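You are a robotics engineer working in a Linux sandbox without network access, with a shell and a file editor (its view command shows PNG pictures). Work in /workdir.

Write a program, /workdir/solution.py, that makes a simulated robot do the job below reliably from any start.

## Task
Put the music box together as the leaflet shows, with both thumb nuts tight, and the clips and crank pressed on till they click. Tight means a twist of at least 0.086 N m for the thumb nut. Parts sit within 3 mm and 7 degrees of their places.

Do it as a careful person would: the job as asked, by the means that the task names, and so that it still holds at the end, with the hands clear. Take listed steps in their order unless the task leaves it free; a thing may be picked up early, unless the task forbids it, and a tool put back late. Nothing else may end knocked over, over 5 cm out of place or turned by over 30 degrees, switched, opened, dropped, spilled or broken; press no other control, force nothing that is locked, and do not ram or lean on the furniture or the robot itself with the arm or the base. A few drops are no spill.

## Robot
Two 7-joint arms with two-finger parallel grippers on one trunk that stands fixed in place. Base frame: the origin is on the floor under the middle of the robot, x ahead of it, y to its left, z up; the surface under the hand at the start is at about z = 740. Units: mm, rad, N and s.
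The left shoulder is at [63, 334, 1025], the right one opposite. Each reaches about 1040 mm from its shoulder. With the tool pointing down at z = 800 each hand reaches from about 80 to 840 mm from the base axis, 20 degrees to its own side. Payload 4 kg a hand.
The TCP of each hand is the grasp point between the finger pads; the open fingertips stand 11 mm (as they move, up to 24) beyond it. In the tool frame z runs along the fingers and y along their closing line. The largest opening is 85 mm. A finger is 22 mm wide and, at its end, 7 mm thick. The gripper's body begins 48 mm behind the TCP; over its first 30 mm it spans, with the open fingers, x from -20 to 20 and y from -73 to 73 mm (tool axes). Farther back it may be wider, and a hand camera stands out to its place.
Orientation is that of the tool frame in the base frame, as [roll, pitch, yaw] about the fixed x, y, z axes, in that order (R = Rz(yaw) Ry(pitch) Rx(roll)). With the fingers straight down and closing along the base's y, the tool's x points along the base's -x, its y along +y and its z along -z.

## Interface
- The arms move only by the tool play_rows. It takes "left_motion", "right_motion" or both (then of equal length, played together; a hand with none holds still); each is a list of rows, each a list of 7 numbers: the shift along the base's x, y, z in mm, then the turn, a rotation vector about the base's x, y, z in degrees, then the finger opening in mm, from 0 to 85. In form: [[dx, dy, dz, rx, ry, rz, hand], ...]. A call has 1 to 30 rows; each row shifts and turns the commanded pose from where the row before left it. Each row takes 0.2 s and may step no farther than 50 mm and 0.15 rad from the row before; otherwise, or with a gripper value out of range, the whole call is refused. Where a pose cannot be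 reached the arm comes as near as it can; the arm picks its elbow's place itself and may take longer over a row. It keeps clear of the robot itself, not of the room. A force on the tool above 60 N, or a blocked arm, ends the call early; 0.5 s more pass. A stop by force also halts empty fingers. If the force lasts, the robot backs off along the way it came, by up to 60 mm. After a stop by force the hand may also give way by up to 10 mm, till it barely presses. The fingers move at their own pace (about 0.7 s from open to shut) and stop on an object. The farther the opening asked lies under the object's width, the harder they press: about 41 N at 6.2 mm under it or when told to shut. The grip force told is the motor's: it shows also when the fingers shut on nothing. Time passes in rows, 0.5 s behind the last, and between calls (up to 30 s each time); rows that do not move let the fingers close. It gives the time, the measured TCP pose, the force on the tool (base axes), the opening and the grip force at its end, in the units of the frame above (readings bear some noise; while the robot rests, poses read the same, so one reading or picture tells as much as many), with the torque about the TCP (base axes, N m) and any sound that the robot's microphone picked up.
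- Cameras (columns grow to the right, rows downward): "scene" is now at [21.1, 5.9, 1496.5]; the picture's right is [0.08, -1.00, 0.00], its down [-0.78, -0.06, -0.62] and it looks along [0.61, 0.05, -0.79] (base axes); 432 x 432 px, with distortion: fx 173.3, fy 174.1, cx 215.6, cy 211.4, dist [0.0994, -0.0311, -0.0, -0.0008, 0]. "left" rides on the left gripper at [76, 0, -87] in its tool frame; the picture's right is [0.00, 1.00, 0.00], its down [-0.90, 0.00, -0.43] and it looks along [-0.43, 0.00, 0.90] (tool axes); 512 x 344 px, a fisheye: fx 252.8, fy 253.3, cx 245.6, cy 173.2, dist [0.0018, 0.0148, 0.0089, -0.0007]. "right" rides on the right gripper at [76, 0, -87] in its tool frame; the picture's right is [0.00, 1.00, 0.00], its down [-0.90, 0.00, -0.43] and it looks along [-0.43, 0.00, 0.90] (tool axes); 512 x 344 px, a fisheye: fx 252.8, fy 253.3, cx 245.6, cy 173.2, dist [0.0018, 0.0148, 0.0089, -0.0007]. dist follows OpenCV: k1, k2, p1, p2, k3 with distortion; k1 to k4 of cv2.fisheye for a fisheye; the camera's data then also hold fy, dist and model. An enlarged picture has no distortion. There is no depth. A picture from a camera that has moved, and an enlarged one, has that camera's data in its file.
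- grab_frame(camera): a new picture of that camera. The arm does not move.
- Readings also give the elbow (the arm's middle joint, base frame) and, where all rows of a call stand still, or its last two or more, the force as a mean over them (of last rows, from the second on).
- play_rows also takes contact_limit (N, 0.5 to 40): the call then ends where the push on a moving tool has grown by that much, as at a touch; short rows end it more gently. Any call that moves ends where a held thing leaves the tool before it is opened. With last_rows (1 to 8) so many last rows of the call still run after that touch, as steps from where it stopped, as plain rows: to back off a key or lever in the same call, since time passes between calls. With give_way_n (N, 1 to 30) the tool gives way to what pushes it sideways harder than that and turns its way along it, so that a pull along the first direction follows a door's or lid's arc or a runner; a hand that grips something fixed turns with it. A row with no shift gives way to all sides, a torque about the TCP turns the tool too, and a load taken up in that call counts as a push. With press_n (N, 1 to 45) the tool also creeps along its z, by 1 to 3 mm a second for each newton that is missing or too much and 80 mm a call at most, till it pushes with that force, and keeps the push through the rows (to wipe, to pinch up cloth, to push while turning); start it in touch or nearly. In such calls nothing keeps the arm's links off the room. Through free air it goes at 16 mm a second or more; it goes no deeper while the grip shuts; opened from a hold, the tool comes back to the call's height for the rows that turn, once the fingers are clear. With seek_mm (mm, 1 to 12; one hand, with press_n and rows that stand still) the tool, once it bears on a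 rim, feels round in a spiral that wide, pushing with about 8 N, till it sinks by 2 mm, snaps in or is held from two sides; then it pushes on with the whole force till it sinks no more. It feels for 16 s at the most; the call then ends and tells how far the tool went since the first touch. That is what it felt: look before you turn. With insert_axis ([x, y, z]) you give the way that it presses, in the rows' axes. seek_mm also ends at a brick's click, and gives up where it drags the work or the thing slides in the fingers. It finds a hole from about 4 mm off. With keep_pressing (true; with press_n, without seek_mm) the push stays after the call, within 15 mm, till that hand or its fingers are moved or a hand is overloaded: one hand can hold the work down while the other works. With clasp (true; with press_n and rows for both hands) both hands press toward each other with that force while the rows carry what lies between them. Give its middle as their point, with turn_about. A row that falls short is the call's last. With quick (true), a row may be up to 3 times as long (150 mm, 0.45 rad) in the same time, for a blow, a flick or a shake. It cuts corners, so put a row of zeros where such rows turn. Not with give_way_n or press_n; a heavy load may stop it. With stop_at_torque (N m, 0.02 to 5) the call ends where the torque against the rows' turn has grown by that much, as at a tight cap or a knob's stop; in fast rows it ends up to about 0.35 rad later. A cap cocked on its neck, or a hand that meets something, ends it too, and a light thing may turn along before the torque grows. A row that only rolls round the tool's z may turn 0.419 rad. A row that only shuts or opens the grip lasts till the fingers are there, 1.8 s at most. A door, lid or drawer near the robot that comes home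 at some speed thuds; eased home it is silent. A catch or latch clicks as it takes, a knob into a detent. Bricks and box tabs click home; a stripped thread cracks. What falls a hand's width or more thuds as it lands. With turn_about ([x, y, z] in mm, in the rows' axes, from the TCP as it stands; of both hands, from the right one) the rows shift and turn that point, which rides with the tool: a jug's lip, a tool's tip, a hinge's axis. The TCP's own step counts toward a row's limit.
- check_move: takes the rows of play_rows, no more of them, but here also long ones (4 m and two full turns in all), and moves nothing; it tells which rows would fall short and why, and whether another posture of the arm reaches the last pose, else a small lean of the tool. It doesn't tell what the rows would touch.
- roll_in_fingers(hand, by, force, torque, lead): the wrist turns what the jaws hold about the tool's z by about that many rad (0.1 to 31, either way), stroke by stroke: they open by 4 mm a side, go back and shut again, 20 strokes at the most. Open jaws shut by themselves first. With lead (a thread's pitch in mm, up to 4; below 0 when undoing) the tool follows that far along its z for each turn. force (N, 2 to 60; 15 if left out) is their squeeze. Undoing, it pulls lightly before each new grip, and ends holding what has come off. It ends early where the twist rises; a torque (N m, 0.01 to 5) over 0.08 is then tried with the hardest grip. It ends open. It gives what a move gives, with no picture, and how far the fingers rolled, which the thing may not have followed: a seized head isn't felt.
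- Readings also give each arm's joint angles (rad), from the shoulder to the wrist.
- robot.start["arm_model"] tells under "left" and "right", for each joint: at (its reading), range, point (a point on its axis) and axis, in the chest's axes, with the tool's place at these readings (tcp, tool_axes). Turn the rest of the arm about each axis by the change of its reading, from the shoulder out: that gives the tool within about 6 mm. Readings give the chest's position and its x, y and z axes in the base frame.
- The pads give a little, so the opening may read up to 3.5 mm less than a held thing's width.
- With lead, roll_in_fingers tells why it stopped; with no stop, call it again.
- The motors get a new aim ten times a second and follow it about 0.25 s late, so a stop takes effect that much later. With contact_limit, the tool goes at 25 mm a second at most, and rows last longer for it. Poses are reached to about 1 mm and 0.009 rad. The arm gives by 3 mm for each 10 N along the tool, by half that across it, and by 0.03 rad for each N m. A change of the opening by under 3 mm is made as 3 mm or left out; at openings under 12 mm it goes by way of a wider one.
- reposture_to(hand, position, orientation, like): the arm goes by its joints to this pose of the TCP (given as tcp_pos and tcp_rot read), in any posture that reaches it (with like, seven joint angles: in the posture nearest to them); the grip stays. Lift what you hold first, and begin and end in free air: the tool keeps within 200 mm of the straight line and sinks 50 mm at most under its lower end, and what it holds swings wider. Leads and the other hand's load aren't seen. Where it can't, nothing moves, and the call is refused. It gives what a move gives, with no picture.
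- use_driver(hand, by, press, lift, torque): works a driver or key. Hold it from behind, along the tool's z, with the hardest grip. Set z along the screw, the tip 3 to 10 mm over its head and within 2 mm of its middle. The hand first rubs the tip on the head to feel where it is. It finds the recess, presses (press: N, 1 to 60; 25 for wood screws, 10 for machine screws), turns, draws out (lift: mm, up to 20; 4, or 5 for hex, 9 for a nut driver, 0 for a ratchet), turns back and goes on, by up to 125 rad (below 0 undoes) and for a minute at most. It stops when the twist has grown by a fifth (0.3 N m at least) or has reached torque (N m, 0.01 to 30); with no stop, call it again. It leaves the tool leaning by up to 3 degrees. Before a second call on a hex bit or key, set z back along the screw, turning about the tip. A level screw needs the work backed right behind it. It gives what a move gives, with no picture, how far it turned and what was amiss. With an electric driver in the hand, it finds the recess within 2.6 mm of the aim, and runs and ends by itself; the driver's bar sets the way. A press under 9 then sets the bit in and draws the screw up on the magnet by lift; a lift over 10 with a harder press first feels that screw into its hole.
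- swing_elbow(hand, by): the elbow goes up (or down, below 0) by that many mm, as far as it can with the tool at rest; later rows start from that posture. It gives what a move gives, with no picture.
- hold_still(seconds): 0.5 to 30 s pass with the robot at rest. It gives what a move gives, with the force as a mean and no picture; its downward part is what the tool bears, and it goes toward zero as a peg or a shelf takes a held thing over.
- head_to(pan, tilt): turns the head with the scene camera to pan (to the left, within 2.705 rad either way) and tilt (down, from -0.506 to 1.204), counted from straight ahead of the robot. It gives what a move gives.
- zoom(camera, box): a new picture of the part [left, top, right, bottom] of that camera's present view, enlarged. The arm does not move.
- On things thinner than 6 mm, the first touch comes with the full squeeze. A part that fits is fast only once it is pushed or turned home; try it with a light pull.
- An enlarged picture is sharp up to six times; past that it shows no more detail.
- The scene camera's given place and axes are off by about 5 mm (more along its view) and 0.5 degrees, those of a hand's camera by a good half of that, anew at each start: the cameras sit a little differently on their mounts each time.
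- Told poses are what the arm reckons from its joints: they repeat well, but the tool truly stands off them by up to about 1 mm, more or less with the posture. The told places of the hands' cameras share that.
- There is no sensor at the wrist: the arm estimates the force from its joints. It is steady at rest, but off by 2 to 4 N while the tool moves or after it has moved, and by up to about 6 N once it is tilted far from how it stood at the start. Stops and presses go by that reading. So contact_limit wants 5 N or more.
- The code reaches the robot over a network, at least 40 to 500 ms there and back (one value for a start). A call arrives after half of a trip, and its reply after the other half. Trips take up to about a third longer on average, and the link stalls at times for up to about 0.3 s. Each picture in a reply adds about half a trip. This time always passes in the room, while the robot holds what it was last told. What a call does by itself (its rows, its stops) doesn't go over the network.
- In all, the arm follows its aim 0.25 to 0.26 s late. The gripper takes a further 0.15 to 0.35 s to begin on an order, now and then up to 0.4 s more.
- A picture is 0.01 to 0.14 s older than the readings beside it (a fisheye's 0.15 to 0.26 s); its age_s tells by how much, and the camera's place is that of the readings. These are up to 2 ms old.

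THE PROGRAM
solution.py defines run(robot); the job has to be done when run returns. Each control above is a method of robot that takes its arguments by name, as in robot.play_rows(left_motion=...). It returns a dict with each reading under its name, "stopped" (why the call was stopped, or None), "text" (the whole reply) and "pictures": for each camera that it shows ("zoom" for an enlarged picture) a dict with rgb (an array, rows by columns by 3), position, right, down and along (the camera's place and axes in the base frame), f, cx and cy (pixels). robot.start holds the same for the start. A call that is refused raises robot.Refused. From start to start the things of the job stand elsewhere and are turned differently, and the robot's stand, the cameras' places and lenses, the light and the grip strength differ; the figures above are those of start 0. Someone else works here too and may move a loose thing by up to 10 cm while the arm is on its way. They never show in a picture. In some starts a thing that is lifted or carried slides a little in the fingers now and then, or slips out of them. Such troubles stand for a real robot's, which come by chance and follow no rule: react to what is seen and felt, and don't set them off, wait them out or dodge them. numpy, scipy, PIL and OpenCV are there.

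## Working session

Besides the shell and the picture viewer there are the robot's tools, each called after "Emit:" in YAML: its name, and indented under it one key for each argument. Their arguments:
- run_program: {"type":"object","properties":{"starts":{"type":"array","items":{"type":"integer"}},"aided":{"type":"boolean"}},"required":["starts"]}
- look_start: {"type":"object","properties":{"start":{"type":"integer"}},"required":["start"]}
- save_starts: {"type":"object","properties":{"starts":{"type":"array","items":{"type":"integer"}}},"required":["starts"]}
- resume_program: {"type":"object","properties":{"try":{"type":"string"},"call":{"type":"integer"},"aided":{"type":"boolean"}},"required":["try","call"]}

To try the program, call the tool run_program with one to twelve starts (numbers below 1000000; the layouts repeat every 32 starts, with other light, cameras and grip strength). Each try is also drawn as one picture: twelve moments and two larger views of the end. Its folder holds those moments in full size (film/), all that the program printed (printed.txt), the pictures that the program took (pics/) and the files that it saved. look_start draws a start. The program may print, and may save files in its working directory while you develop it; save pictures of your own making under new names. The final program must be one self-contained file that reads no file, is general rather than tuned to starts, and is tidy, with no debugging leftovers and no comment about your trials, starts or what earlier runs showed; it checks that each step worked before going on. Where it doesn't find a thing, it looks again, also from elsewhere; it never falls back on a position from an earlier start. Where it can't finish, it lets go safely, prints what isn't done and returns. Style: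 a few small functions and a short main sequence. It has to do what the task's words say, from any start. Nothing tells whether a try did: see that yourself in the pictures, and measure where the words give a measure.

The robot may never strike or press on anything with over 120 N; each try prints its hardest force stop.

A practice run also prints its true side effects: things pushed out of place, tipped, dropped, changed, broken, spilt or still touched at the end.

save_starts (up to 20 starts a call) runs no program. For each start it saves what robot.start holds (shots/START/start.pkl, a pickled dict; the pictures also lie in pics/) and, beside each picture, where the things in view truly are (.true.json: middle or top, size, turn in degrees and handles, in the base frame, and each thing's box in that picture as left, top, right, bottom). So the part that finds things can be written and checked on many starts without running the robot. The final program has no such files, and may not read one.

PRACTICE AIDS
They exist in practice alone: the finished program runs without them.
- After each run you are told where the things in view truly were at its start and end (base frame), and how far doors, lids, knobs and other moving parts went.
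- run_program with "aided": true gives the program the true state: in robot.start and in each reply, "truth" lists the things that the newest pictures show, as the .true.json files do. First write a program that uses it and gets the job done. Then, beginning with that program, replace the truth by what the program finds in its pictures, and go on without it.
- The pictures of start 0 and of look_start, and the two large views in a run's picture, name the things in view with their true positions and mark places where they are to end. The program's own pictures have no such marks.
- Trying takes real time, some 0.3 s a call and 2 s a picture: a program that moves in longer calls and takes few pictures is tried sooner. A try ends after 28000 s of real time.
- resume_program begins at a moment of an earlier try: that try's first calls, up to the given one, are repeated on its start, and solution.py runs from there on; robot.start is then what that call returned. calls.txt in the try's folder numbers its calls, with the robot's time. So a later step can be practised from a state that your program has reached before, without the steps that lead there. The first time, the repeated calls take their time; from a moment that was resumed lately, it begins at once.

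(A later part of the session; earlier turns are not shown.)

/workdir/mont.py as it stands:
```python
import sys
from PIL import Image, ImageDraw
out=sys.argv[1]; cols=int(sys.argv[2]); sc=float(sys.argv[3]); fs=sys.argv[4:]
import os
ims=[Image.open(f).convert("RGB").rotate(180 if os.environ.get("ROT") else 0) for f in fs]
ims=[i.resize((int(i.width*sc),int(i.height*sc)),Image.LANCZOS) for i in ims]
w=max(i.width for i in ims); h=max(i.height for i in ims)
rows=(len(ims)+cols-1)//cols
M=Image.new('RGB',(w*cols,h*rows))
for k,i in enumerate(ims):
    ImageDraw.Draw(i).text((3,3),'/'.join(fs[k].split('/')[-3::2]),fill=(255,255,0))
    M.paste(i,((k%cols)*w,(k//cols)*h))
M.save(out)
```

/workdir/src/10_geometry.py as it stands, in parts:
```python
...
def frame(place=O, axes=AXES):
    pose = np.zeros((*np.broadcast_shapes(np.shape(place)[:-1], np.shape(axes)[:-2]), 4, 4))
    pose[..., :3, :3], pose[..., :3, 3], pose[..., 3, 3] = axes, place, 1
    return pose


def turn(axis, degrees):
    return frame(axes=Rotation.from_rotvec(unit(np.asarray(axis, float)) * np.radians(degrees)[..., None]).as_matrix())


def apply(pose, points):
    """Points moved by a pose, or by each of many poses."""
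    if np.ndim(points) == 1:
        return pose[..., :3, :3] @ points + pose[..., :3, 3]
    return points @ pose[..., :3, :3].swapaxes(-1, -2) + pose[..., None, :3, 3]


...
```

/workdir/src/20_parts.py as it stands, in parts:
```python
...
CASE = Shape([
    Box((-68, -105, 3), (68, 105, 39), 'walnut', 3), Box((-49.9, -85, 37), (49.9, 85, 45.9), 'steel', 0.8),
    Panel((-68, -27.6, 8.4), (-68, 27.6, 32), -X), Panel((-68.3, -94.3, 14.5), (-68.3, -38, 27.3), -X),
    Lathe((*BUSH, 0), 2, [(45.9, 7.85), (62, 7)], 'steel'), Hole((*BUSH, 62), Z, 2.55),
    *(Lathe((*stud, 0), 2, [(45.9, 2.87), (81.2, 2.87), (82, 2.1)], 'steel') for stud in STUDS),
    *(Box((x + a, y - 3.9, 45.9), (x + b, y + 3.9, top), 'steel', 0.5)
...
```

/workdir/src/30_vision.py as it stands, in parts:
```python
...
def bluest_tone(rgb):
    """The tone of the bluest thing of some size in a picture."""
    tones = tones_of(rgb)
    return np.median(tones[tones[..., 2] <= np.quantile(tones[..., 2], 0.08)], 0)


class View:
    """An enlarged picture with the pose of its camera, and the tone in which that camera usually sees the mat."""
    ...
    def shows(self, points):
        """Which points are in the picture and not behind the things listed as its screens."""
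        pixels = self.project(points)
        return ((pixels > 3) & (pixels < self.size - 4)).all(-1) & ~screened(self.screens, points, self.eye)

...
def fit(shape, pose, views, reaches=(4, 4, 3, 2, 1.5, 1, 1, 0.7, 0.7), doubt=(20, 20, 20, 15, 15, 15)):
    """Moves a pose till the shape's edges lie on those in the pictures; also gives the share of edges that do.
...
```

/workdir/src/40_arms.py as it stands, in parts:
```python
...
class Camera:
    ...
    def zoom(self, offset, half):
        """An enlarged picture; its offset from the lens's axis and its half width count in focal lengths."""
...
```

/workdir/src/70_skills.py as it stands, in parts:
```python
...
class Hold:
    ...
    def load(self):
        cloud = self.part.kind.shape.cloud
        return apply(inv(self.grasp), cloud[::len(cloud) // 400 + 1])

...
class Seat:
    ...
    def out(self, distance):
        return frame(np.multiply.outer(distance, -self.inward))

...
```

View /workdir/v/a.png

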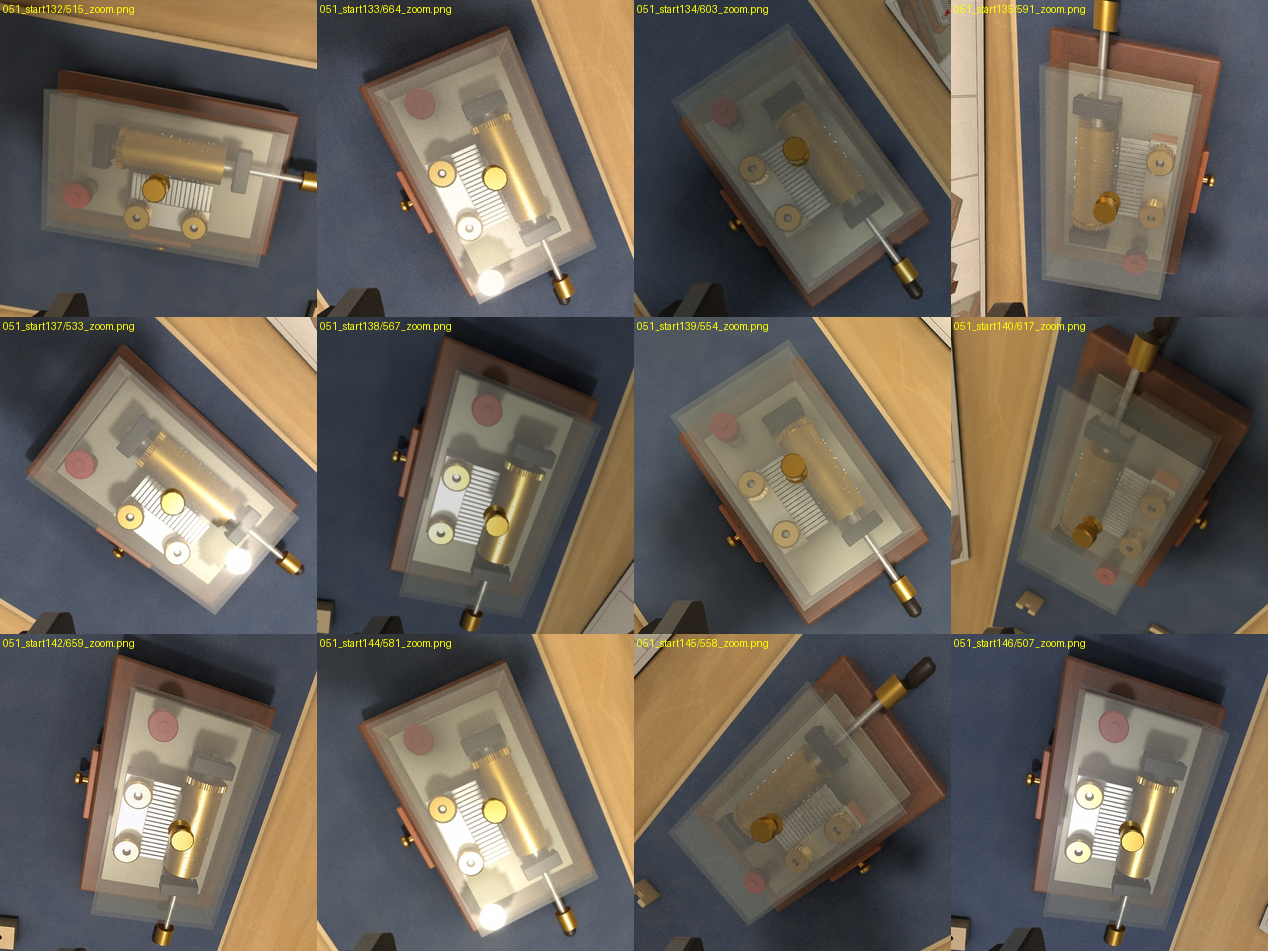

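Emit:
run_program:
  starts: [147,148,149,150,151,152,154,155,156,157,158,159]

```text
start 147: the program ran to its end; ended at 1897 s after 608 calls; force stops 0; side effects: none; picture: runs/052_start147/film.png
truly, at the start (base frame, mm): pin cylinder middle [678.0, 366.0, 772.0], turned 5.0 degrees; comb block middle [609.0, 334.0, 758.0], turned 146.0 degrees; steel comb middle [503.0, 259.0, 759.0], turned -85.0 degrees; flywheel middle [472.0, 77.0, 767.0], turned 135.0 degrees; trinket drawer middle [501.0, -244.0, 761.0], turned 66.0 degrees; clear cover middle [770.0, -244.0, 789.0], turned -174.0 degrees; bearing clip middle [610.0, 273.0, 754.0], turned -24.0 degrees; thumb nut middle [407.0, 331.0, 748.0], turned -168.0 degrees; thumb nut middle [512.0, 194.0, 755.0], turned 150.0 degrees; crank middle [597.0, -213.0, 763.0], turned 36.0 degrees; music box work board middle [606.0, 57.0, 758.0], turned -85.0 degrees; music box case middle [650.0, 61.0, 789.0], turned -85.0 degrees
truly, at the end (base frame, mm): pin cylinder middle [673.0, 32.0, 818.0], turned 7.0 degrees; comb block middle [619.0, 51.0, 804.0], turned 98.0 degrees; steel comb middle [631.0, 51.0, 817.0], turned -83.0 degrees; flywheel middle [619.0, 128.0, 813.0], turned 152.0 degrees; trinket drawer middle [608.0, 58.0, 769.0], turned -83.0 degrees; clear cover middle [653.0, 63.0, 828.0], turned -83.0 degrees; bearing clip middle [664.0, 114.0, 825.0], turned 97.0 degrees; bearing clip middle [677.0, 3.0, 825.0], turned -83.0 degrees; thumb nut middle [622.0, 26.0, 827.0], turned 176.0 degrees; thumb nut middle [617.0, 74.0, 827.0], turned -179.0 degrees; crank middle [685.0, -67.0, 806.0], turned 7.0 degrees
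Trying again: the bearing clip does not go in.
Trying again: the thumb nut is not in the fingers.
Trying again: the left arm was stopped in row 5 (left hand): the held thing left the tool; the commanded pose is now the measured one.
The music box is put together.

start 148: the program ran to its end; ended at 1639 s after 527 calls; force stops 0; side effects: none; picture: runs/052_start148/film.png
truly, at the start (base frame, mm): pin cylinder middle [659.0, 214.0, 772.0], turned -1.0 degrees; comb block middle [477.0, 25.0, 758.0], turned -119.0 degrees; steel comb middle [474.0, 127.0, 759.0], turned -92.0 degrees; flywheel middle [691.0, -135.0, 767.0], turned -9.0 degrees; trinket drawer middle [442.0, -496.0, 760.0], turned 171.0 degrees; clear cover middle [588.0, -464.0, 789.0], turned -90.0 degrees; bearing clip middle [678.0, 62.0, 754.0], turned -130.0 degrees; bearing clip middle [392.0, 210.0, 751.0], turned 178.0 degrees; thumb nut middle [733.0, 151.0, 750.0], turned -93.0 degrees; thumb nut middle [402.0, -92.0, 755.0], turned 17.0 degrees; crank middle [413.0, -386.0, 763.0], turned -168.0 degrees; music box case middle [597.0, -86.0, 789.0], turned -92.0 degrees; music box work board middle [552.0, -85.0, 758.0], turned -92.0 degrees; music box leaflet middle [880.0, -163.0, 873.0], turned -86.0 degrees
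truly, at the end (base frame, mm): pin cylinder middle [617.0, -121.0, 818.0], turned -1.0 degrees; comb block middle [565.0, -95.0, 804.0], turned 89.0 degrees; steel comb middle [576.0, -95.0, 817.0], turned -92.0 degrees; flywheel middle [576.0, -17.0, 813.0], turned 111.0 degrees; trinket drawer middle [556.0, -86.0, 769.0], turned -92.0 degrees; clear cover middle [600.0, -87.0, 828.0], turned -92.0 degrees; bearing clip middle [616.0, -150.0, 825.0], turned -91.0 degrees; bearing clip middle [619.0, -38.0, 825.0], turned 88.0 degrees; thumb nut middle [565.0, -118.0, 827.0], turned 2.0 degrees; thumb nut middle [566.0, -70.0, 827.0], turned -41.0 degrees; crank middle [614.0, -220.0, 806.0], turned -2.0 degrees
The music box is put together.

start 149: the program ran to its end; ended at 1813 s after 640 calls; force stops 0; side effects: none; picture: runs/052_start149/film.png
truly, at the start (base frame, mm): pin cylinder middle [729.0, 258.0, 772.0], turned 2.0 degrees; comb block middle [799.0, 336.0, 756.0], turned 31.0 degrees; steel comb middle [549.0, 160.0, 759.0], turned -88.0 degrees; flywheel middle [636.0, -192.0, 767.0], turned -2.0 degrees; trinket drawer middle [662.0, -375.0, 761.0], turned 1.0 degrees; clear cover middle [810.0, -381.0, 787.0], turned 96.0 degrees; bearing clip middle [510.0, 67.0, 754.0], turned -52.0 degrees; bearing clip middle [822.0, 96.0, 748.0], turned -13.0 degrees; thumb nut middle [631.0, 95.0, 755.0], turned -14.0 degrees; thumb nut middle [557.0, -106.0, 755.0], turned -163.0 degrees; crank middle [546.0, -379.0, 763.0], turned -79.0 degrees; music box work board middle [640.0, -47.0, 758.0], turned -88.0 degrees; music box case middle [685.0, -45.0, 789.0], turned -88.0 degrees
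truly, at the end (base frame, mm): pin cylinder middle [704.0, -78.0, 818.0], turned 1.0 degrees; comb block middle [652.0, -54.0, 804.0], turned 91.0 degrees; steel comb middle [664.0, -54.0, 817.0], turned -89.0 degrees; flywheel middle [658.0, 23.0, 813.0], turned -47.0 degrees; trinket drawer middle [642.0, -46.0, 769.0], turned -89.0 degrees; clear cover middle [686.0, -45.0, 828.0], turned -89.0 degrees; bearing clip middle [705.0, -107.0, 825.0], turned -91.0 degrees; bearing clip middle [703.0, 5.0, 825.0], turned -90.0 degrees; thumb nut middle [652.0, -78.0, 827.0], turned -33.0 degrees; thumb nut middle [651.0, -30.0, 827.0], turned -77.0 degrees; crank middle [706.0, -178.0, 806.0], turned 1.0 degrees
Trying again: the bearing clip is no longer where it was.
Trying again: the bearing clip is not in its seat.
Trying again: the right arm was stopped in row 4 (right hand): the held thing left the tool; the commanded pose is now the measured one.
The music box is put together.

start 150: the program ran to its end; ended at 1547 s after 488 calls; force stops 0; side effects: none; picture: runs/052_start150/film.png
truly, at the start (base frame, mm): pin cylinder middle [749.0, 177.0, 772.0], turned -4.0 degrees; comb block middle [758.0, 45.0, 758.0], turned -169.0 degrees; steel comb middle [559.0, 99.0, 759.0], turned -94.0 degrees; flywheel middle [507.0, -194.0, 767.0], turned 135.0 degrees; trinket drawer middle [503.0, -483.0, 766.0], turned -77.0 degrees; clear cover middle [678.0, -476.0, 789.0], turned 68.0 degrees; bearing clip middle [559.0, 30.0, 754.0], turned -45.0 degrees; bearing clip middle [630.0, 99.0, 754.0], turned 128.0 degrees; thumb nut middle [643.0, 314.0, 751.0], turned 151.0 degrees; thumb nut middle [476.0, -9.0, 755.0], turned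 5.0 degrees; crank middle [560.0, -365.0, 763.0], turned -177.0 degrees; music box work board middle [627.0, -116.0, 758.0], turned -94.0 degrees; music box case middle [672.0, -119.0, 789.0], turned -94.0 degrees
truly, at the end (base frame, mm): pin cylinder middle [691.0, -157.0, 818.0], turned 175.0 degrees; comb block middle [641.0, -128.0, 804.0], turned -95.0 degrees; steel comb middle [651.0, -129.0, 817.0], turned -95.0 degrees; flywheel middle [654.0, -52.0, 813.0], turned 60.0 degrees; trinket drawer middle [631.0, -119.0, 769.0], turned -95.0 degrees; clear cover middle [675.0, -123.0, 828.0], turned -95.0 degrees; bearing clip middle [688.0, -186.0, 825.0], turned -93.0 degrees; bearing clip middle [697.0, -74.0, 825.0], turned 85.0 degrees; thumb nut middle [638.0, -151.0, 827.0], turned -155.0 degrees; thumb nut middle [642.0, -104.0, 827.0], turned -10.0 degrees; crank middle [682.0, -256.0, 806.0], turned -5.0 degrees
The music box is put together.

start 151: the program ran to its end; ended at 1612 s after 551 calls; force stops 0; side effects: none; picture: runs/052_start151/film.png
truly, at the start (base frame, mm): pin cylinder middle [766.0, 300.0, 772.0], turned -6.0 degrees; comb block middle [514.0, 313.0, 758.0], turned 59.0 degrees; steel comb middle [574.0, 229.0, 759.0], turned -96.0 degrees; flywheel middle [554.0, 90.0, 767.0], turned 85.0 degrees; trinket drawer middle [534.0, -351.0, 767.0], turned -84.0 degrees; clear cover middle [682.0, -378.0, 789.0], turned 79.0 degrees; bearing clip middle [674.0, 452.0, 748.0], turned 97.0 degrees; bearing clip middle [727.0, 139.0, 754.0], turned -137.0 degrees; thumb nut middle [580.0, 137.0, 755.0], turned 111.0 degrees; thumb nut middle [496.0, 106.0, 755.0], turned -10.0 degrees; crank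 middle [561.0, -268.0, 763.0], turned 149.0 degrees; music box work board middle [635.0, 11.0, 758.0], turned -96.0 degrees; music box case middle [680.0, 6.0, 789.0], turned -96.0 degrees
truly, at the end (base frame, mm): pin cylinder middle [695.0, -29.0, 818.0], turned 173.0 degrees; comb block middle [646.0, 1.0, 804.0], turned 83.0 degrees; steel comb middle [658.0, 0.0, 817.0], turned -97.0 degrees; flywheel middle [663.0, 77.0, 813.0], turned 9.0 degrees; trinket drawer middle [637.0, 10.0, 769.0], turned -97.0 degrees; clear cover middle [681.0, 6.0, 828.0], turned -97.0 degrees; bearing clip middle [692.0, -58.0, 825.0], turned -96.0 degrees; bearing clip middle [705.0, 53.0, 825.0], turned 82.0 degrees; thumb nut middle [649.0, 25.0, 827.0], turned 90.0 degrees; thumb nut middle [644.0, -22.0, 827.0], turned -28.0 degrees; crank middle [683.0, -128.0, 806.0], turned -7.0 degrees
Trying again: the pin cylinder does not sit right.
The music box is put together.

start 152: the program ran to its end; ended at 1670 s after 526 calls; force stops 0; side effects: none; picture: runs/052_start152/film.png
truly, at the start (base frame, mm): pin cylinder middle [806.0, 178.0, 772.0], turned -2.0 degrees; comb block middle [529.0, -161.0, 758.0], turned -136.0 degrees; steel comb middle [619.0, 94.0, 759.0], turned -92.0 degrees; flywheel middle [552.0, -244.0, 767.0], turned 10.0 degrees; trinket drawer middle [589.0, -486.0, 766.0], turned -175.0 degrees; clear cover middle [765.0, -500.0, 789.0], turned -143.0 degrees; bearing clip middle [678.0, 72.0, 754.0], turned 149.0 degrees; bearing clip middle [607.0, 171.0, 754.0], turned -42.0 degrees; thumb nut middle [540.0, 277.0, 751.0], turned 86.0 degrees; thumb nut middle [722.0, 314.0, 750.0], turned 5.0 degrees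; crank middle [611.0, -364.0, 763.0], turned -150.0 degrees; music box work board middle [694.0, -119.0, 758.0], turned -92.0 degrees; music box case middle [739.0, -121.0, 789.0], turned -92.0 degrees
truly, at the end (base frame, mm): pin cylinder middle [758.0, -109.0, 818.0], turned 178.0 degrees; comb block middle [707.0, -83.0, 804.0], turned 89.0 degrees; steel comb middle [718.0, -83.0, 817.0], turned -91.0 degrees; flywheel middle [716.0, -6.0, 813.0], turned -80.0 degrees; trinket drawer middle [697.0, -75.0, 769.0], turned -91.0 degrees; clear cover middle [742.0, -75.0, 828.0], turned -91.0 degrees; bearing clip middle [760.0, -26.0, 825.0], turned 89.0 degrees; bearing clip middle [758.0, -138.0, 825.0], turned -90.0 degrees; thumb nut middle [707.0, -59.0, 827.0], turned -8.0 degrees; thumb nut middle [706.0, -107.0, 827.0], turned -174.0 degrees; crank middle [756.0, -208.0, 806.0], turned -2.0 degrees
Trying again: the case is not to be seen.
The music box is put together.

start 154: the program ran to its end; ended at 1648 s after 501 calls; force stops 0; side effects: none; picture: runs/052_start154/film.png
truly, at the start (base frame, mm): pin cylinder middle [627.0, 415.0, 772.0], turned 4.0 degrees; comb block middle [430.0, 450.0, 758.0], turned 40.0 degrees; steel comb middle [451.0, 310.0, 759.0], turned -86.0 degrees; flywheel middle [477.0, -129.0, 767.0], turned -172.0 degrees; trinket drawer middle [485.0, -293.0, 764.0], turned -165.0 degrees; clear cover middle [609.0, -207.0, 789.0], turned 90.0 degrees; bearing clip middle [571.0, 476.0, 754.0], turned -91.0 degrees; bearing clip middle [687.0, 327.0, 754.0], turned -5.0 degrees; thumb nut middle [433.0, 185.0, 755.0], turned 23.0 degrees; thumb nut middle [630.0, 250.0, 755.0],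 turned -79.0 degrees; crank middle [508.0, -178.0, 763.0], turned 125.0 degrees; music box work board middle [550.0, 107.0, 758.0], turned -86.0 degrees; music box case middle [595.0, 110.0, 789.0], turned -86.0 degrees
truly, at the end (base frame, mm): pin cylinder middle [619.0, 78.0, 818.0], turned 4.0 degrees; comb block middle [565.0, 99.0, 804.0], turned 95.0 degrees; steel comb middle [577.0, 99.0, 817.0], turned -86.0 degrees; flywheel middle [567.0, 176.0, 813.0], turned -156.0 degrees; trinket drawer middle [554.0, 107.0, 769.0], turned -86.0 degrees; clear cover middle [599.0, 110.0, 828.0], turned -86.0 degrees; bearing clip middle [612.0, 161.0, 825.0], turned 96.0 degrees; bearing clip middle [621.0, 49.0, 825.0], turned -86.0 degrees; thumb nut middle [567.0, 75.0, 827.0], turned -78.0 degrees; thumb nut middle [563.0, 123.0, 827.0], turned -175.0 degrees; crank middle [627.0, -21.0, 806.0], turned 4.0 degrees
Trying again: the thumb nut is no longer where it was.
The music box is put together.

start 155: the program ran to its end; ended at 1704 s after 533 calls; force stops 0; side effects: none; picture: runs/052_start155/film.png
truly, at the start (base frame, mm): pin cylinder middle [685.0, 286.0, 772.0], turned 4.0 degrees; comb block middle [796.0, -8.0, 751.0], turned -97.0 degrees; steel comb middle [508.0, 183.0, 759.0], turned -86.0 degrees; flywheel middle [490.0, -65.0, 767.0], turned -80.0 degrees; trinket drawer middle [571.0, -415.0, 765.0], turned 33.0 degrees; clear cover middle [717.0, -346.0, 789.0], turned -104.0 degrees; bearing clip middle [503.0, 36.0, 754.0], turned -126.0 degrees; bearing clip middle [600.0, 356.0, 754.0], turned -178.0 degrees; thumb nut middle [437.0, 357.0, 755.0], turned -59.0 degrees; thumb nut middle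 [494.0, 405.0, 750.0], turned 9.0 degrees; crank middle [597.0, -299.0, 763.0], turned -160.0 degrees; music box case middle [651.0, -18.0, 789.0], turned -86.0 degrees; music box work board middle [606.0, -21.0, 758.0], turned -86.0 degrees
truly, at the end (base frame, mm): pin cylinder middle [672.0, -52.0, 818.0], turned 3.0 degrees; comb block middle [619.0, -29.0, 804.0], turned 93.0 degrees; steel comb middle [630.0, -29.0, 817.0], turned -87.0 degrees; flywheel middle [623.0, 47.0, 813.0], turned -111.0 degrees; trinket drawer middle [608.0, -22.0, 769.0], turned -87.0 degrees; clear cover middle [653.0, -20.0, 828.0], turned -87.0 degrees; bearing clip middle [668.0, 31.0, 825.0], turned 92.0 degrees; bearing clip middle [673.0, -81.0, 825.0], turned -87.0 degrees; thumb nut middle [617.0, -6.0, 827.0], turned -150.0 degrees; thumb nut middle [620.0, -53.0, 827.0], turned 99.0 degrees; crank middle [677.0, -151.0, 806.0], turned 3.0 degrees
The music box is put together.

start 156: the program ran to its end; ended at 1496 s after 465 calls; force stops 0; side effects: none; picture: runs/052_start156/film.png
truly, at the start (base frame, mm): pin cylinder middle [681.0, 276.0, 772.0], turned 1.0 degrees; comb block middle [483.0, 64.0, 758.0], turned 45.0 degrees; steel comb middle [500.0, 181.0, 759.0], turned -89.0 degrees; flywheel middle [457.0, -182.0, 767.0], turned -122.0 degrees; trinket drawer middle [521.0, -437.0, 761.0], turned -180.0 degrees; clear cover middle [676.0, -418.0, 788.0], turned 180.0 degrees; bearing clip middle [736.0, 224.0, 754.0], turned -34.0 degrees; bearing clip middle [446.0, 283.0, 754.0], turned -23.0 degrees; thumb nut middle [733.0, 123.0, 755.0], turned 106.0 degrees; thumb nut middle [448.0, 130.0, 755.0], turned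 63.0 degrees; crank middle [490.0, -335.0, 763.0], turned 121.0 degrees; music box case middle [632.0, -26.0, 789.0], turned -89.0 degrees; music box work board middle [587.0, -27.0, 758.0], turned -89.0 degrees
truly, at the end (base frame, mm): pin cylinder middle [652.0, -60.0, 818.0], turned 1.0 degrees; comb block middle [600.0, -35.0, 804.0], turned -90.0 degrees; steel comb middle [612.0, -35.0, 817.0], turned -90.0 degrees; flywheel middle [608.0, 42.0, 813.0], turned 43.0 degrees; trinket drawer middle [590.0, -27.0, 769.0], turned -90.0 degrees; clear cover middle [635.0, -27.0, 828.0], turned -90.0 degrees; bearing clip middle [652.0, -89.0, 825.0], turned -90.0 degrees; bearing clip middle [652.0, 23.0, 825.0], turned 90.0 degrees; thumb nut middle [600.0, -59.0, 827.0], turned 92.0 degrees; thumb nut middle [600.0, -11.0, 827.0], turned 78.0 degrees; crank middle [653.0, -159.0, 806.0], turned 1.0 degrees
The music box is put together.

start 157: the program ran to its end; ended at 1615 s after 466 calls; force stops 0; side effects: none; picture: runs/052_start157/film.png
truly, at the start (base frame, mm): pin cylinder middle [751.0, 319.0, 772.0], turned -2.0 degrees; comb block middle [555.0, 103.0, 758.0], turned 27.0 degrees; steel comb middle [564.0, 235.0, 759.0], turned -92.0 degrees; flywheel middle [472.0, -356.0, 767.0], turned 86.0 degrees; trinket drawer middle [567.0, -383.0, 763.0], turned 27.0 degrees; clear cover middle [736.0, -302.0, 789.0], turned 84.0 degrees; bearing clip middle [491.0, 224.0, 754.0], turned -85.0 degrees; bearing clip middle [801.0, 106.0, 754.0], turned -81.0 degrees; thumb nut middle [528.0, 348.0, 755.0], turned 62.0 degrees; thumb nut middle [558.0, 427.0, 755.0], turned -118.0 degrees; crank middle [514.0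, -239.0, 763.0], turned 11.0 degrees; music box work board middle [639.0, 22.0, 758.0], turned -92.0 degrees; music box case middle [684.0, 20.0, 789.0], turned -92.0 degrees
truly, at the end (base frame, mm): pin cylinder middle [704.0, -14.0, 818.0], turned 177.0 degrees; comb block middle [654.0, 13.0, 804.0], turned 88.0 degrees; steel comb middle [665.0, 12.0, 817.0], turned -92.0 degrees; flywheel middle [664.0, 90.0, 813.0], turned 41.0 degrees; trinket drawer middle [644.0, 22.0, 769.0], turned -92.0 degrees; clear cover middle [688.0, 19.0, 828.0], turned -92.0 degrees; bearing clip middle [708.0, 69.0, 825.0], turned 87.0 degrees; bearing clip middle [703.0, -43.0, 825.0], turned -92.0 degrees; thumb nut middle [653.0, -11.0, 827.0], turned 42.0 degrees; thumb nut middle [654.0, 37.0, 827.0], turned -127.0 degrees; crank middle [700.0, -113.0, 806.0], turned -3.0 degrees
The music box is put together.

start 158: the program ran to its end; ended at 2130 s after 818 calls; force stops 0; side effects: music crank on the floor; picture: runs/052_start158/film.png
truly, at the start (base frame, mm): pin cylinder middle [720.0, 158.0, 772.0], turned -2.0 degrees; comb block middle [507.0, -113.0, 758.0], turned -35.0 degrees; steel comb middle [533.0, 74.0, 759.0], turned -92.0 degrees; flywheel middle [424.0, -447.0, 759.0], turned 76.0 degrees; trinket drawer middle [525.0, -464.0, 766.0], turned 91.0 degrees; clear cover middle [660.0, -510.0, 789.0], turned -91.0 degrees; bearing clip middle [468.0, 262.0, 754.0], turned -150.0 degrees; bearing clip middle [588.0, 267.0, 754.0], turned 27.0 degrees; thumb nut middle [674.0, 249.0, 755.0], turned 134.0 degrees; thumb nut middle [467.0, 81.0, 755.0], turned 124.0 degrees; crank middle [765.0, -427.0, 751.0],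 turned -18.0 degrees; music box work board middle [608.0, -139.0, 758.0], turned -92.0 degrees; music box case middle [653.0, -141.0, 789.0], turned -92.0 degrees
truly, at the end (base frame, mm): pin cylinder middle [669.0, -177.0, 818.0], turned -2.0 degrees; comb block middle [619.0, -148.0, 804.0], turned -93.0 degrees; steel comb middle [630.0, -149.0, 817.0], turned -93.0 degrees; flywheel middle [630.0, -72.0, 813.0], turned -75.0 degrees; trinket drawer middle [609.0, -141.0, 769.0], turned -92.0 degrees; clear cover middle [661.0, -511.0, 789.0], turned -91.0 degrees; bearing clip middle [673.0, -93.0, 825.0], turned 88.0 degrees; bearing clip middle [669.0, -205.0, 825.0], turned -92.0 degrees; thumb nut middle [618.0, -173.0, 827.0], turned 156.0 degrees; thumb nut middle [620.0, -125.0, 827.0], turned 112.0 degrees; crank middle [572.0, -306.0, 7.0], turned 74.0 degrees
Trying again: the comb block is no longer where it was.
Trying again: the left arm was stopped in row 5 (left hand): the held thing left the tool; the commanded pose is now the measured one.
Trying again: the left arm was stopped in row 8 (left hand): the held thing left the tool; the commanded pose is now the measured one.
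Trying again: the right arm was stopped in row 18 (right hand): the held thing left the tool; the commanded pose is now the measured one.
Trying again: the right arm was stopped in row 10 (right hand): the held thing left the tool; the commanded pose is now the measured one.
Trying again: the crank is nowhere to be seen.
Trying again: the crank is nowhere to be seen.
Trying again: the crank is nowhere to be seen.
Trying again: the crank is nowhere to be seen.
Trying again: the crank is nowhere to be seen.
Trying again: the crank is nowhere to be seen.
Trying again: the crank is nowhere to be seen.
Stopped: the crank is nowhere to be seen. Not fitted: crank, clear cover.

start 159: the program ran to its end; ended at 1687 s after 586 calls; force stops 0; side effects: none; picture: runs/052_start159/film.png
truly, at the start (base frame, mm): pin cylinder middle [623.0, 228.0, 772.0], turned 1.0 degrees; comb block middle [413.0, 18.0, 758.0], turned -134.0 degrees; steel comb middle [440.0, 135.0, 759.0], turned -89.0 degrees; flywheel middle [394.0, -303.0, 767.0], turned -133.0 degrees; trinket drawer middle [438.0, -443.0, 766.0], turned 11.0 degrees; clear cover middle [603.0, -393.0, 789.0], turned -5.0 degrees; bearing clip middle [554.0, 151.0, 754.0], turned -103.0 degrees; bearing clip middle [681.0, -1.0, 754.0], turned -175.0 degrees; thumb nut middle [392.0, 327.0, 755.0], turned 168.0 degrees; thumb nut middle [351.0, -52.0, 748.0], turned -134.0 degrees; crank middle [481.0, -336.0, 763.0], turned 36.0 degrees; music box case middle [571.0, -74.0, 789.0], turned -89.0 degrees; music box work board middle [526.0, -74.0, 758.0], turned -89.0 degrees
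truly, at the end (base frame, mm): pin cylinder middle [592.0, -107.0, 818.0], turned 1.0 degrees; comb block middle [541.0, -83.0, 804.0], turned 91.0 degrees; steel comb middle [552.0, -82.0, 817.0], turned -89.0 degrees; flywheel middle [548.0, -5.0, 813.0], turned -16.0 degrees; trinket drawer middle [531.0, -75.0, 769.0], turned -89.0 degrees; clear cover middle [575.0, -74.0, 828.0], turned -89.0 degrees; bearing clip middle [592.0, -24.0, 825.0], turned 89.0 degrees; bearing clip middle [593.0, -136.0, 825.0], turned -89.0 degrees; thumb nut middle [541.0, -106.0, 827.0], turned -91.0 degrees; thumb nut middle [540.0, -58.0, 827.0], turned -123.0 degrees; crank middle [594.0, -206.0, 806.0], turned 1.0 degrees
Trying again: the flywheel is no longer where it was.
Trying again: the thumb nut is not in the fingers.
Trying again: the left arm was stopped in row 7 (left hand): the held thing left the tool; the commanded pose is now the measured one.
Trying again: the clear cover is not in the fingers.
The music box is put together.
```

```bash
cd /workdir; cat > m_pics.py <<'E'
import sys,glob,json,numpy as np
np.set_printoptions(precision=2,suppress=True)
run,a,b=sys.argv[1],int(sys.argv[2]),int(sys.argv[3])
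for f in sorted(glob.glob(f'runs/{run}/pics/*.json'),key=lambda f:int(f.split('/')[-1].split('_')[0])):
    n=int(f.split('/')[-1].split('_')[0])
    if a<=n<=b:
        d=json.load(open(f)); print(n,np.array(d['position']).round(),np.array(d['along']),round(d.get('f',0)))
E
python3 m_pics.py 052_start158 480 660; ls runs/052_start158/film; cat runs/052_start158/pics/$(ls runs/052_start158/pics | grep json | tail -1)
```

```text
482 [ 608. -441.  910.] [-0.41 -0.16 -0.9 ] 716
487 [ 609. -444.  896.] [-0.4  -0.14 -0.91] 552
489 [ 488. -137.  966.] [ 0.43 -0.02 -0.9 ] 552
490 [ 488. -137.  966.] [ 0.43 -0.02 -0.9 ] 318
498 [ 442. -136.  869.] [ 0.42  0.   -0.91] 552
499 [ 442. -136.  869.] [ 0.42  0.   -0.91] 319
500 [ 442. -136.  869.] [ 0.42  0.   -0.91] 682
501 [ 442. -136.  869.] [ 0.42  0.   -0.91] 655
503 [ 455. -137.  869.] [ 0.42 -0.   -0.91] 548
504 [ 454. -137.  869.] [ 0.42 -0.   -0.91] 301
505 [ 454. -137.  869.] [ 0.42 -0.   -0.91] 619
506 [ 454. -137.  869.] [ 0.42 -0.   -0.91] 604
532 [ 439. -179.  952.] [ 0.7  -0.06 -0.72] 859
534 [455. -97. 962.] [ 0.69 -0.05 -0.72] 864
535 [455. -97. 962.] [ 0.69 -0.05 -0.72] 465
541 [ 724. -470.  912.] [ 0.2   0.3  -0.93] 1234
546 [ 724. -469.  897.] [ 0.22  0.32 -0.92] 1055
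551 [ 686. -273. 1146.] [-0.05  0.51 -0.86] 444
553 [ 611. -308. 1127.] [-0.04  0.51 -0.86] 441
555 [624. -62. 962.] [-0.34  0.41 -0.84] 1361
557 [ 553. -107.  970.] [-0.34  0.41 -0.85] 1362
559 [631. -27. 962.] [-0.38  0.37 -0.85] 1346
561 [578. -93. 957.] [-0.38  0.37 -0.85] 1361
564 [648.  20. 887.] [-0.64 -0.15 -0.75] 1077
569 [649.  21. 872.] [-0.65 -0.16 -0.75] 943
574 [ 507.  -44. 1126.] [ 0.3  -0.43 -0.85] 442
577 [ 588.  -24. 1144.] [ 0.3  -0.42 -0.85] 443
579 [453. -75. 979.] [ 0.   -0.54 -0.84] 1344
581 [537. -66. 974.] [-0.   -0.53 -0.85] 1364
583 [ 455.  -21. 1085.] [ 0.01 -0.53 -0.85] 523
585 [ 538.  -12. 1079.] [ 0.   -0.53 -0.85] 526
587 [  25.   -0. 1501.] [ 0.66 -0.   -0.75] 1111
588 [  24.   -0. 1501.] [ 0.66 -0.   -0.75] 1104
589 [  25.   -0. 1501.] [ 0.66 -0.   -0.75] 1112
590 [  25.   -0. 1501.] [ 0.66 -0.   -0.75] 1125
592 [ 650. -139. 1091.] [-0.53 -0.   -0.85] 475
594 [ 737. -220. 1114.] [-0.13  0.21 -0.97] 479
598 [ 622.  189. 1094.] [-0.41 -0.34 -0.85] 475
600 [ 672.   78. 1117.] [ 0.09 -0.08 -0.99] 476
602 [ 633.  409. 1093.] [-0.41 -0.34 -0.85] 475
604 [ 657.  405. 1093.] [ 0.3  -0.42 -0.86] 476
607 [ 641. -358. 1091.] [-0.53 -0.   -0.85] 476
609 [ 628. -257. 1090.] [ 0.3  -0.43 -0.85] 476
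611 [ 486. -427. 1091.] [ 0.01 -0.53 -0.85] 477
613 [ 616. -476. 1089.] [ 0.25 -0.43 -0.87] 476
616 [ 508.  -46. 1126.] [ 0.3  -0.43 -0.85] 442
618 [ 588.  -26. 1144.] [ 0.29 -0.42 -0.86] 444
620 [ 455.  -21. 1084.] [ 0.01 -0.53 -0.85] 523
623 [ 538.  -12. 1079.] [ 0.01 -0.53 -0.85] 526
625 [  24.   -0. 1501.] [ 0.66 -0.   -0.75] 1111
626 [  25.   -0. 1501.] [ 0.66 -0.   -0.75] 1104
627 [  24.   -0. 1501.] [ 0.66 -0.   -0.75] 1112
628 [  25.   -0. 1501.] [ 0.66 -0.   -0.75] 1125
630 [ 651. -139. 1091.] [-0.53 -0.   -0.85] 476
632 [ 736. -219. 1115.] [-0.13  0.21 -0.97] 478
635 [ 625.  189. 1093.] [-0.41 -0.34 -0.85] 476
637 [ 672.   79. 1117.] [ 0.09 -0.08 -0.99] 476
639 [ 632.  409. 1094.] [-0.4  -0.34 -0.85] 478
641 [ 657.  405. 1094.] [ 0.3  -0.43 -0.85] 476
644 [ 641. -357. 1090.] [-0.53 -0.01 -0.85] 475
646 [ 628. -259. 1090.] [ 0.29 -0.43 -0.86] 478
648 [ 486. -427. 1092.] [ 0.01 -0.53 -0.85] 478
650 [ 618. -476. 1089.] [ 0.25 -0.43 -0.87] 476
653 [ 506.  -47. 1126.] [ 0.3  -0.43 -0.85] 442
655 [ 588.  -26. 1143.] [ 0.3  -0.43 -0.85] 443
657 [ 455.  -20. 1084.] [ 0.01 -0.53 -0.85] 527
659 [ 539.  -12. 1079.] [ 0.   -0.53 -0.85] 526
00_0s.png
01_50s.png
02_109s.png
03_200s.png
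04_283s.png
05_446s.png
06_621s.png
07_948s.png
08_1293s.png
09_1590s.png
10_1859s.png
11_2130s.png
{"position": [587.4, -27.2, 1143.0], "right": [0.9466, 0.2454, 0.209], "down": [0.1217, -0.8725, 0.4731], "along": [0.2984, -0.4225, -0.8558], "f": 443.3, "cx": 327.5, "cy": 342.1, "age_s": 0.176}
```

```bash
cd /workdir && rm -f v/a.png && python3 mont.py v/a.png 4 0.62 $(for n in 541 546 551 555 561 564 569 577; do echo runs/052_start158/pics/${n}_zoom.png; done); grep -n "" runs/052_start158/calls.txt | sed -n 490,530p | cut -d: -f2 | tr '\n' ';'; cat slips.py
```

```text
490 1512.2 s play_rows;491 1515.6 s play_rows;492 1517.2 s play_rows;493 1520.6 s play_rows;494 1520.6 s zoom;495 1525.5 s play_rows;496 1529.0 s play_rows;497 1532.3 s play_rows;498 1534.4 s play_rows;499 1534.5 s zoom;500 1536.4 s play_rows;501 1536.4 s zoom;502 1540.5 s play_rows;503 1540.5 s zoom;504 1542.4 s play_rows;505 1542.5 s zoom;506 1550.7 s play_rows;507 1550.8 s zoom;508 1552.7 s play_rows;509 1552.7 s zoom;510 1564.4 s play_rows;511 1567.0 s play_rows;512 1567.1 s zoom;513 1568.4 s play_rows;514 1571.9 s play_rows;515 1573.7 s play_rows;516 1577.1 s play_rows;517 1577.1 s zoom;518 1580.3 s play_rows;519 1583.7 s play_rows;520 1586.5 s play_rows;521 1588.5 s play_rows;522 1588.5 s zoom;523 1590.4 s play_rows;524 1590.5 s zoom;525 1594.3 s play_rows;526 1594.4 s zoom;527 1596.3 s play_rows;528 1596.3 s zoom;529 1605.5 s play_rows;530 1605.5 s zoom;import re,sys,glob,numpy as np
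for f in sorted(g for a in sys.argv[1:] for g in glob.glob(f'runs/{a}*/log.txt')):
    L=open(f).read().split('\n'); held=False; out=[]; n=0; kind=None
    for i,l in enumerate(L):
        if l.startswith('PLAN'): kind=l.split(' cost')[0].split()[-1]; w=float(re.search(r' w([\d.]+)',l).group(1)); side=re.search(r'(left|right)',l).group(1)[0]; held=False; fresh=True
        m=re.match(r'\d+ (.) .* g([\d.]+)/(\d+)',l)
        if m and kind and m.group(1)==side:
            h=abs(float(m.group(2))-w)<4 and int(m.group(3))>10
            if h and not held and fresh: n+=1; held=True; fresh=False; z0=float(re.search(r'-> \[(.*?)\]',l).group(1).split()[2]); c0=i
            if held and 'held thing' in l: out.append(f'#{n}{kind}:DROP(dz{float(re.search(r"-> .(.*?)]",l).group(1).split()[2])-z0:.0f})')
            if not h: held=False
        m=re.match(r'\s+d\d+ match (\w+) ([\d.]+) .* moved \[(.*?)\] \[(.*?)\]',l)
        if m and held and m.group(1)==kind:
            d=np.array(m.group(3).split(),float); r=np.linalg.norm(np.array(m.group(4).split(),float))
            if np.linalg.norm(d)>2.3 or r>6: out.append(f'#{n}{kind}:{np.linalg.norm(d):.0f}mm(z{d[2]:.0f})/{r:.0f}d')
    print(f.split('/')[1],n,'grips',' '.join(out))
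```

View /workdir/v/a.png

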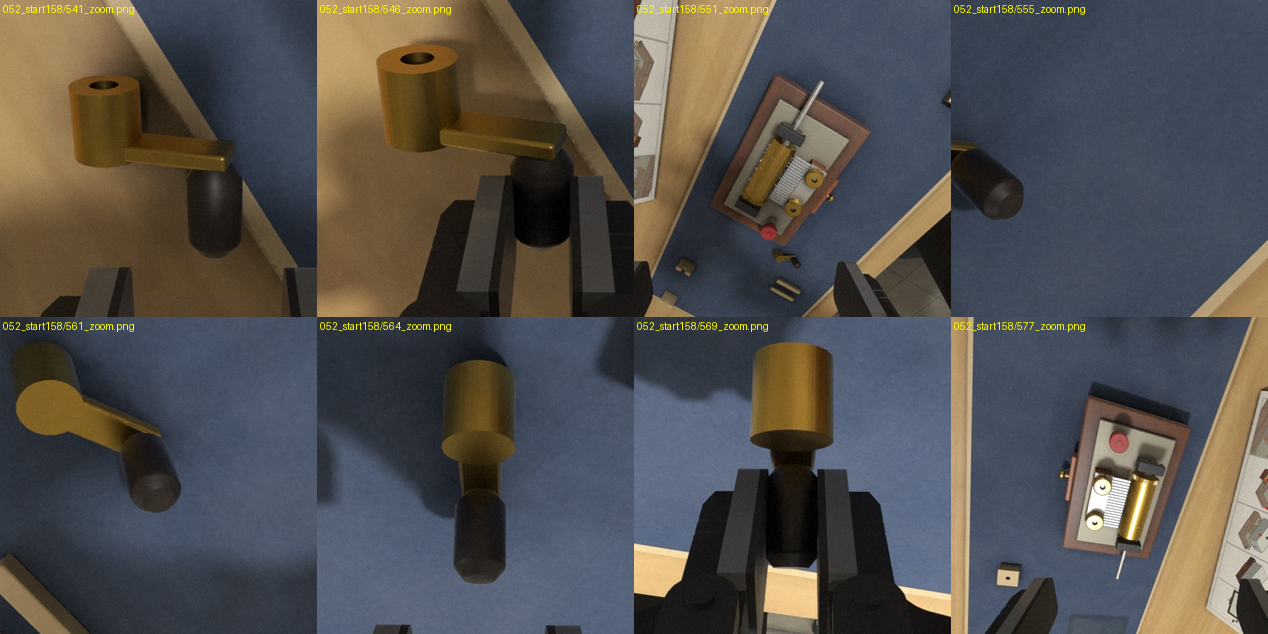

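```bash
cd /workdir && python3 m_pics.py 052_start152 0 700 | awk '{ if ($NF<520) print }' | cut -c1-60 | paste - - | column -t -s$'\t' | head -50
```

```text
bash: column: command not found
```

```bash
cd /workdir && cat > m_track.py <<'E'
from dv import *
import sys
run=sys.argv[1]; c=np.array(eval(sys.argv[2]),float)
files=sorted(glob.glob(f'runs/{run}/pics/*_zoom.png'),key=lambda f:int(f.split('/')[-1].split('_')[0]))
case=frame((c[0],c[1],748))@turn(Z,c[2]); out=[]
for f in files:
    p=load(f)
    if p['f']>520 or p['position'][2]>1400: continue
    v=View(p,bluest_tone(p['rgb']))
    if not v.shows(apply(case,45*Z)[None]).all(): continue
    q,s=fit(CASE,case,[v],(6,5,4,3,2,1.5,1,.7),(1,1,3,8,8,4))
    out.append('%s:%.2f(%.0f,%.0f)'%(f.split('/')[-1][:-9],s,*(q-case)[:2,3]))
print(' '.join(out))
E
python3 m_track.py 052_start152 "739,-121,-2"
```

```text
122:0.57(-2,0) 123:0.57(-2,0) 126:0.65(-1,0) 127:0.64(-1,0) 129:0.65(-1,0) 130:0.64(-1,0) 133:0.66(-1,0) 156:0.73(-0,-3) 159:0.73(-0,-3) 163:0.74(-0,-3) 168:0.73(-0,-3) 212:0.78(1,1) 215:0.68(1,1) 219:0.66(1,1) 224:0.66(1,1) 243:0.66(-1,0) 246:0.63(-0,0) 249:0.63(-1,0) 260:0.66(-1,1) 272:0.55(-1,1) 275:0.55(-1,0) 278:0.46(-1,0) 290:0.66(-1,1) 301:0.50(-1,0) 304:0.51(-1,0) 307:0.48(-1,0) 326:0.65(-1,1) 338:0.57(1,1) 341:0.56(1,1) 344:0.56(0,1) 363:0.65(-2,1) 399:0.52(-2,0) 402:0.48(-2,0) 405:0.48(-2,0) 421:0.65(-0,1) 433:0.44(-2,0) 448:0.60(-0,1) 477:0.39(-1,-1) 490:0.61(-1,-1) 497:0.64(-0,-2) 500:0.64(-0,-1) 527:0.36(-1,-0) 528:0.34(-2,-1) 539:0.39(1,-0) 541:0.47(-1,-1) 559:0.34(-1,-1) 560:0.31(-0,-0) 563:0.31(0,-0) 566:0.24(1,2)
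```

```bash
cd /workdir && python3 m_pics.py 052_start152 500 580 | cut -c1-60; rm -f v/a.png; python3 mont.py v/a.png 4 0.62 $(for n in 500 527 528 539 541 559 560 563; do echo runs/052_start152/pics/${n}_zoom.png; done); sed -n 445,500p runs/052_start152/calls.txt | awk '{printf "%s %s %s; ",$1,$2,substr($4,1,4)}'
```

```text
500 [ 749. -295.  915.] [ 0.02  0.32 -0.95] 270
519 [ 813. -507.  985.] [-0.19  0.03 -0.98] 385
524 [ 812. -506.  970.] [-0.18  0.02 -0.98] 297
527 [ 773.  -91. 1045.] [-0.13 -0.12 -0.98] 297
528 [ 773.  -91. 1045.] [-0.13 -0.12 -0.98] 408
531 [ 759. -353.  970.] [-0.12 -0.13 -0.98] 296
539 [ 648. -150. 1161.] [ 0.07  0.03 -1.  ] 444
541 [ 714. -203. 1164.] [ 0.07  0.03 -1.  ] 443
543 [ 602. -299. 1070.] [ 0.29 -0.43 -0.85] 585
545 [ 681. -278. 1086.] [ 0.29 -0.43 -0.86] 585
547 [ 736. -610.  953.] [-0.08  0.66 -0.75] 1287
549 [ 719. -159.  955.] [-0.1  -0.67 -0.73] 1298
552 [ 764. -353.  985.] [-0.14 -0.13 -0.98] 383
557 [ 763. -353.  970.] [-0.13 -0.13 -0.98] 296
559 [ 774.  -44. 1045.] [-0.13 -0.12 -0.98] 296
560 [ 774.  -44. 1045.] [-0.13 -0.12 -0.98] 408
563 [ 774.  -44. 1040.] [-0.13 -0.13 -0.98] 296
564 [ 774.  -44. 1040.] [-0.13 -0.13 -0.98] 569
566 [ 776.  -44. 1032.] [-0.14 -0.13 -0.98] 296
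567 [ 776.  -44. 1032.] [-0.14 -0.13 -0.98] 552
574 [ 658.  -96. 1134.] [ 0.07  0.03 -1.  ] 581
576 [ 725. -146. 1137.] [ 0.07  0.03 -1.  ] 583
577 [ 725. -146. 1137.] [ 0.07  0.03 -1.  ] 628
445 1495.9 play; 446 1496.2 zoom; 447 1497.2 zoom; 448 1499.1 play; 449 1499.4 zoom; 450 1500.5 zoom; 451 1502.2 play; 452 1504.7 play; 453 1506.4 play; 454 1510.2 play; 455 1512.2 play; 456 1513.9 play; 457 1517.5 play; 458 1520.2 play; 459 1521.8 play; 460 1523.9 play; 461 1526.1 play; 462 1528.2 play; 463 1530.0 play; 464 1531.7 play; 465 1533.6 play; 466 1536.7 repo; 467 1542.6 play; 468 1544.5 play; 469 1544.8 zoom; 470 1546.3 play; 471 1549.8 play; 472 1551.5 play; 473 1555.1 play; 474 1555.3 zoom; 475 1560.2 play; 476 1560.5 zoom; 477 1561.4 zoom; 478 1566.4 play; 479 1570.0 play; 480 1570.2 zoom; 481 1572.0 play; 482 1574.9 play; 483 1576.5 play; 484 1578.6 play; 485 1582.4 play; 486 1585.8 play; 487 1588.0 play; 488 1588.2 zoom; 489 1590.3 play; 490 1590.6 zoom; 491 1595.5 play; 492 1595.7 zoom; 493 1597.9 play; 494 1598.1 zoom; 495 1609.1 play; 496 1609.3 zoom; 497 1614.1 play; 498 1614.3 zoom; 499 1618.0 play; 500 1620.4 play; 
```

View /workdir/v/a.png

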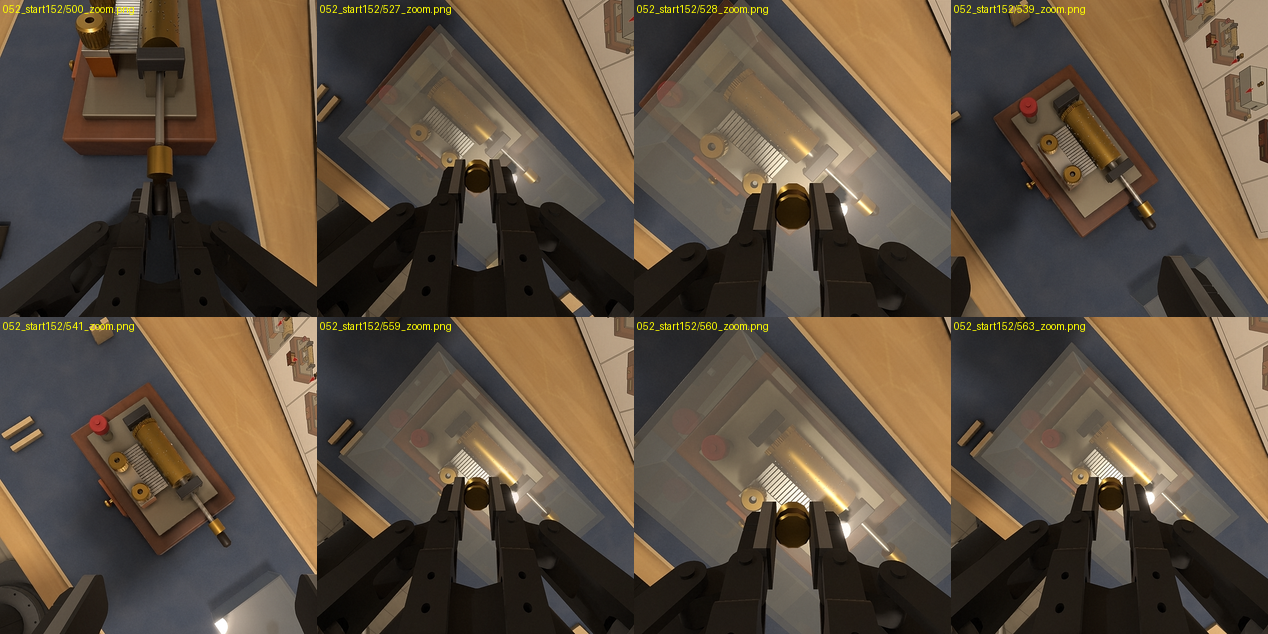

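```bash
cd /workdir && cat > solution.py <<'E'
import numpy as np
def show(tag,r):
    print(tag,'L',np.round(r['left_tcp_pos'],1),np.round(r['left_force'],1),'R',np.round(r['right_tcp_pos'],1),np.round(r['right_force'],1),r.get('heard'),r.get('stopped'))
def run(robot):
    show('start',robot.start); print(np.round(robot.start['left_tcp_rot'],2),np.round(robot.start['right_tcp_rot'],2))
    robot.zoom(camera='left',box=[160,120,340,300])
    axis=[0.03,1,0]
    for f in (20,33,4):
        r=robot.play_rows(right_motion=[[0]*7]*7,press_n=f,insert_axis=axis); show(f,r)
        print('   ',[l for l in r['text'].split('\n') if not l.startswith(('left_','right_','chest','head','t:'))])
        robot.zoom(camera='left',box=[160,120,340,300])
E
```

```text
(no output)
```

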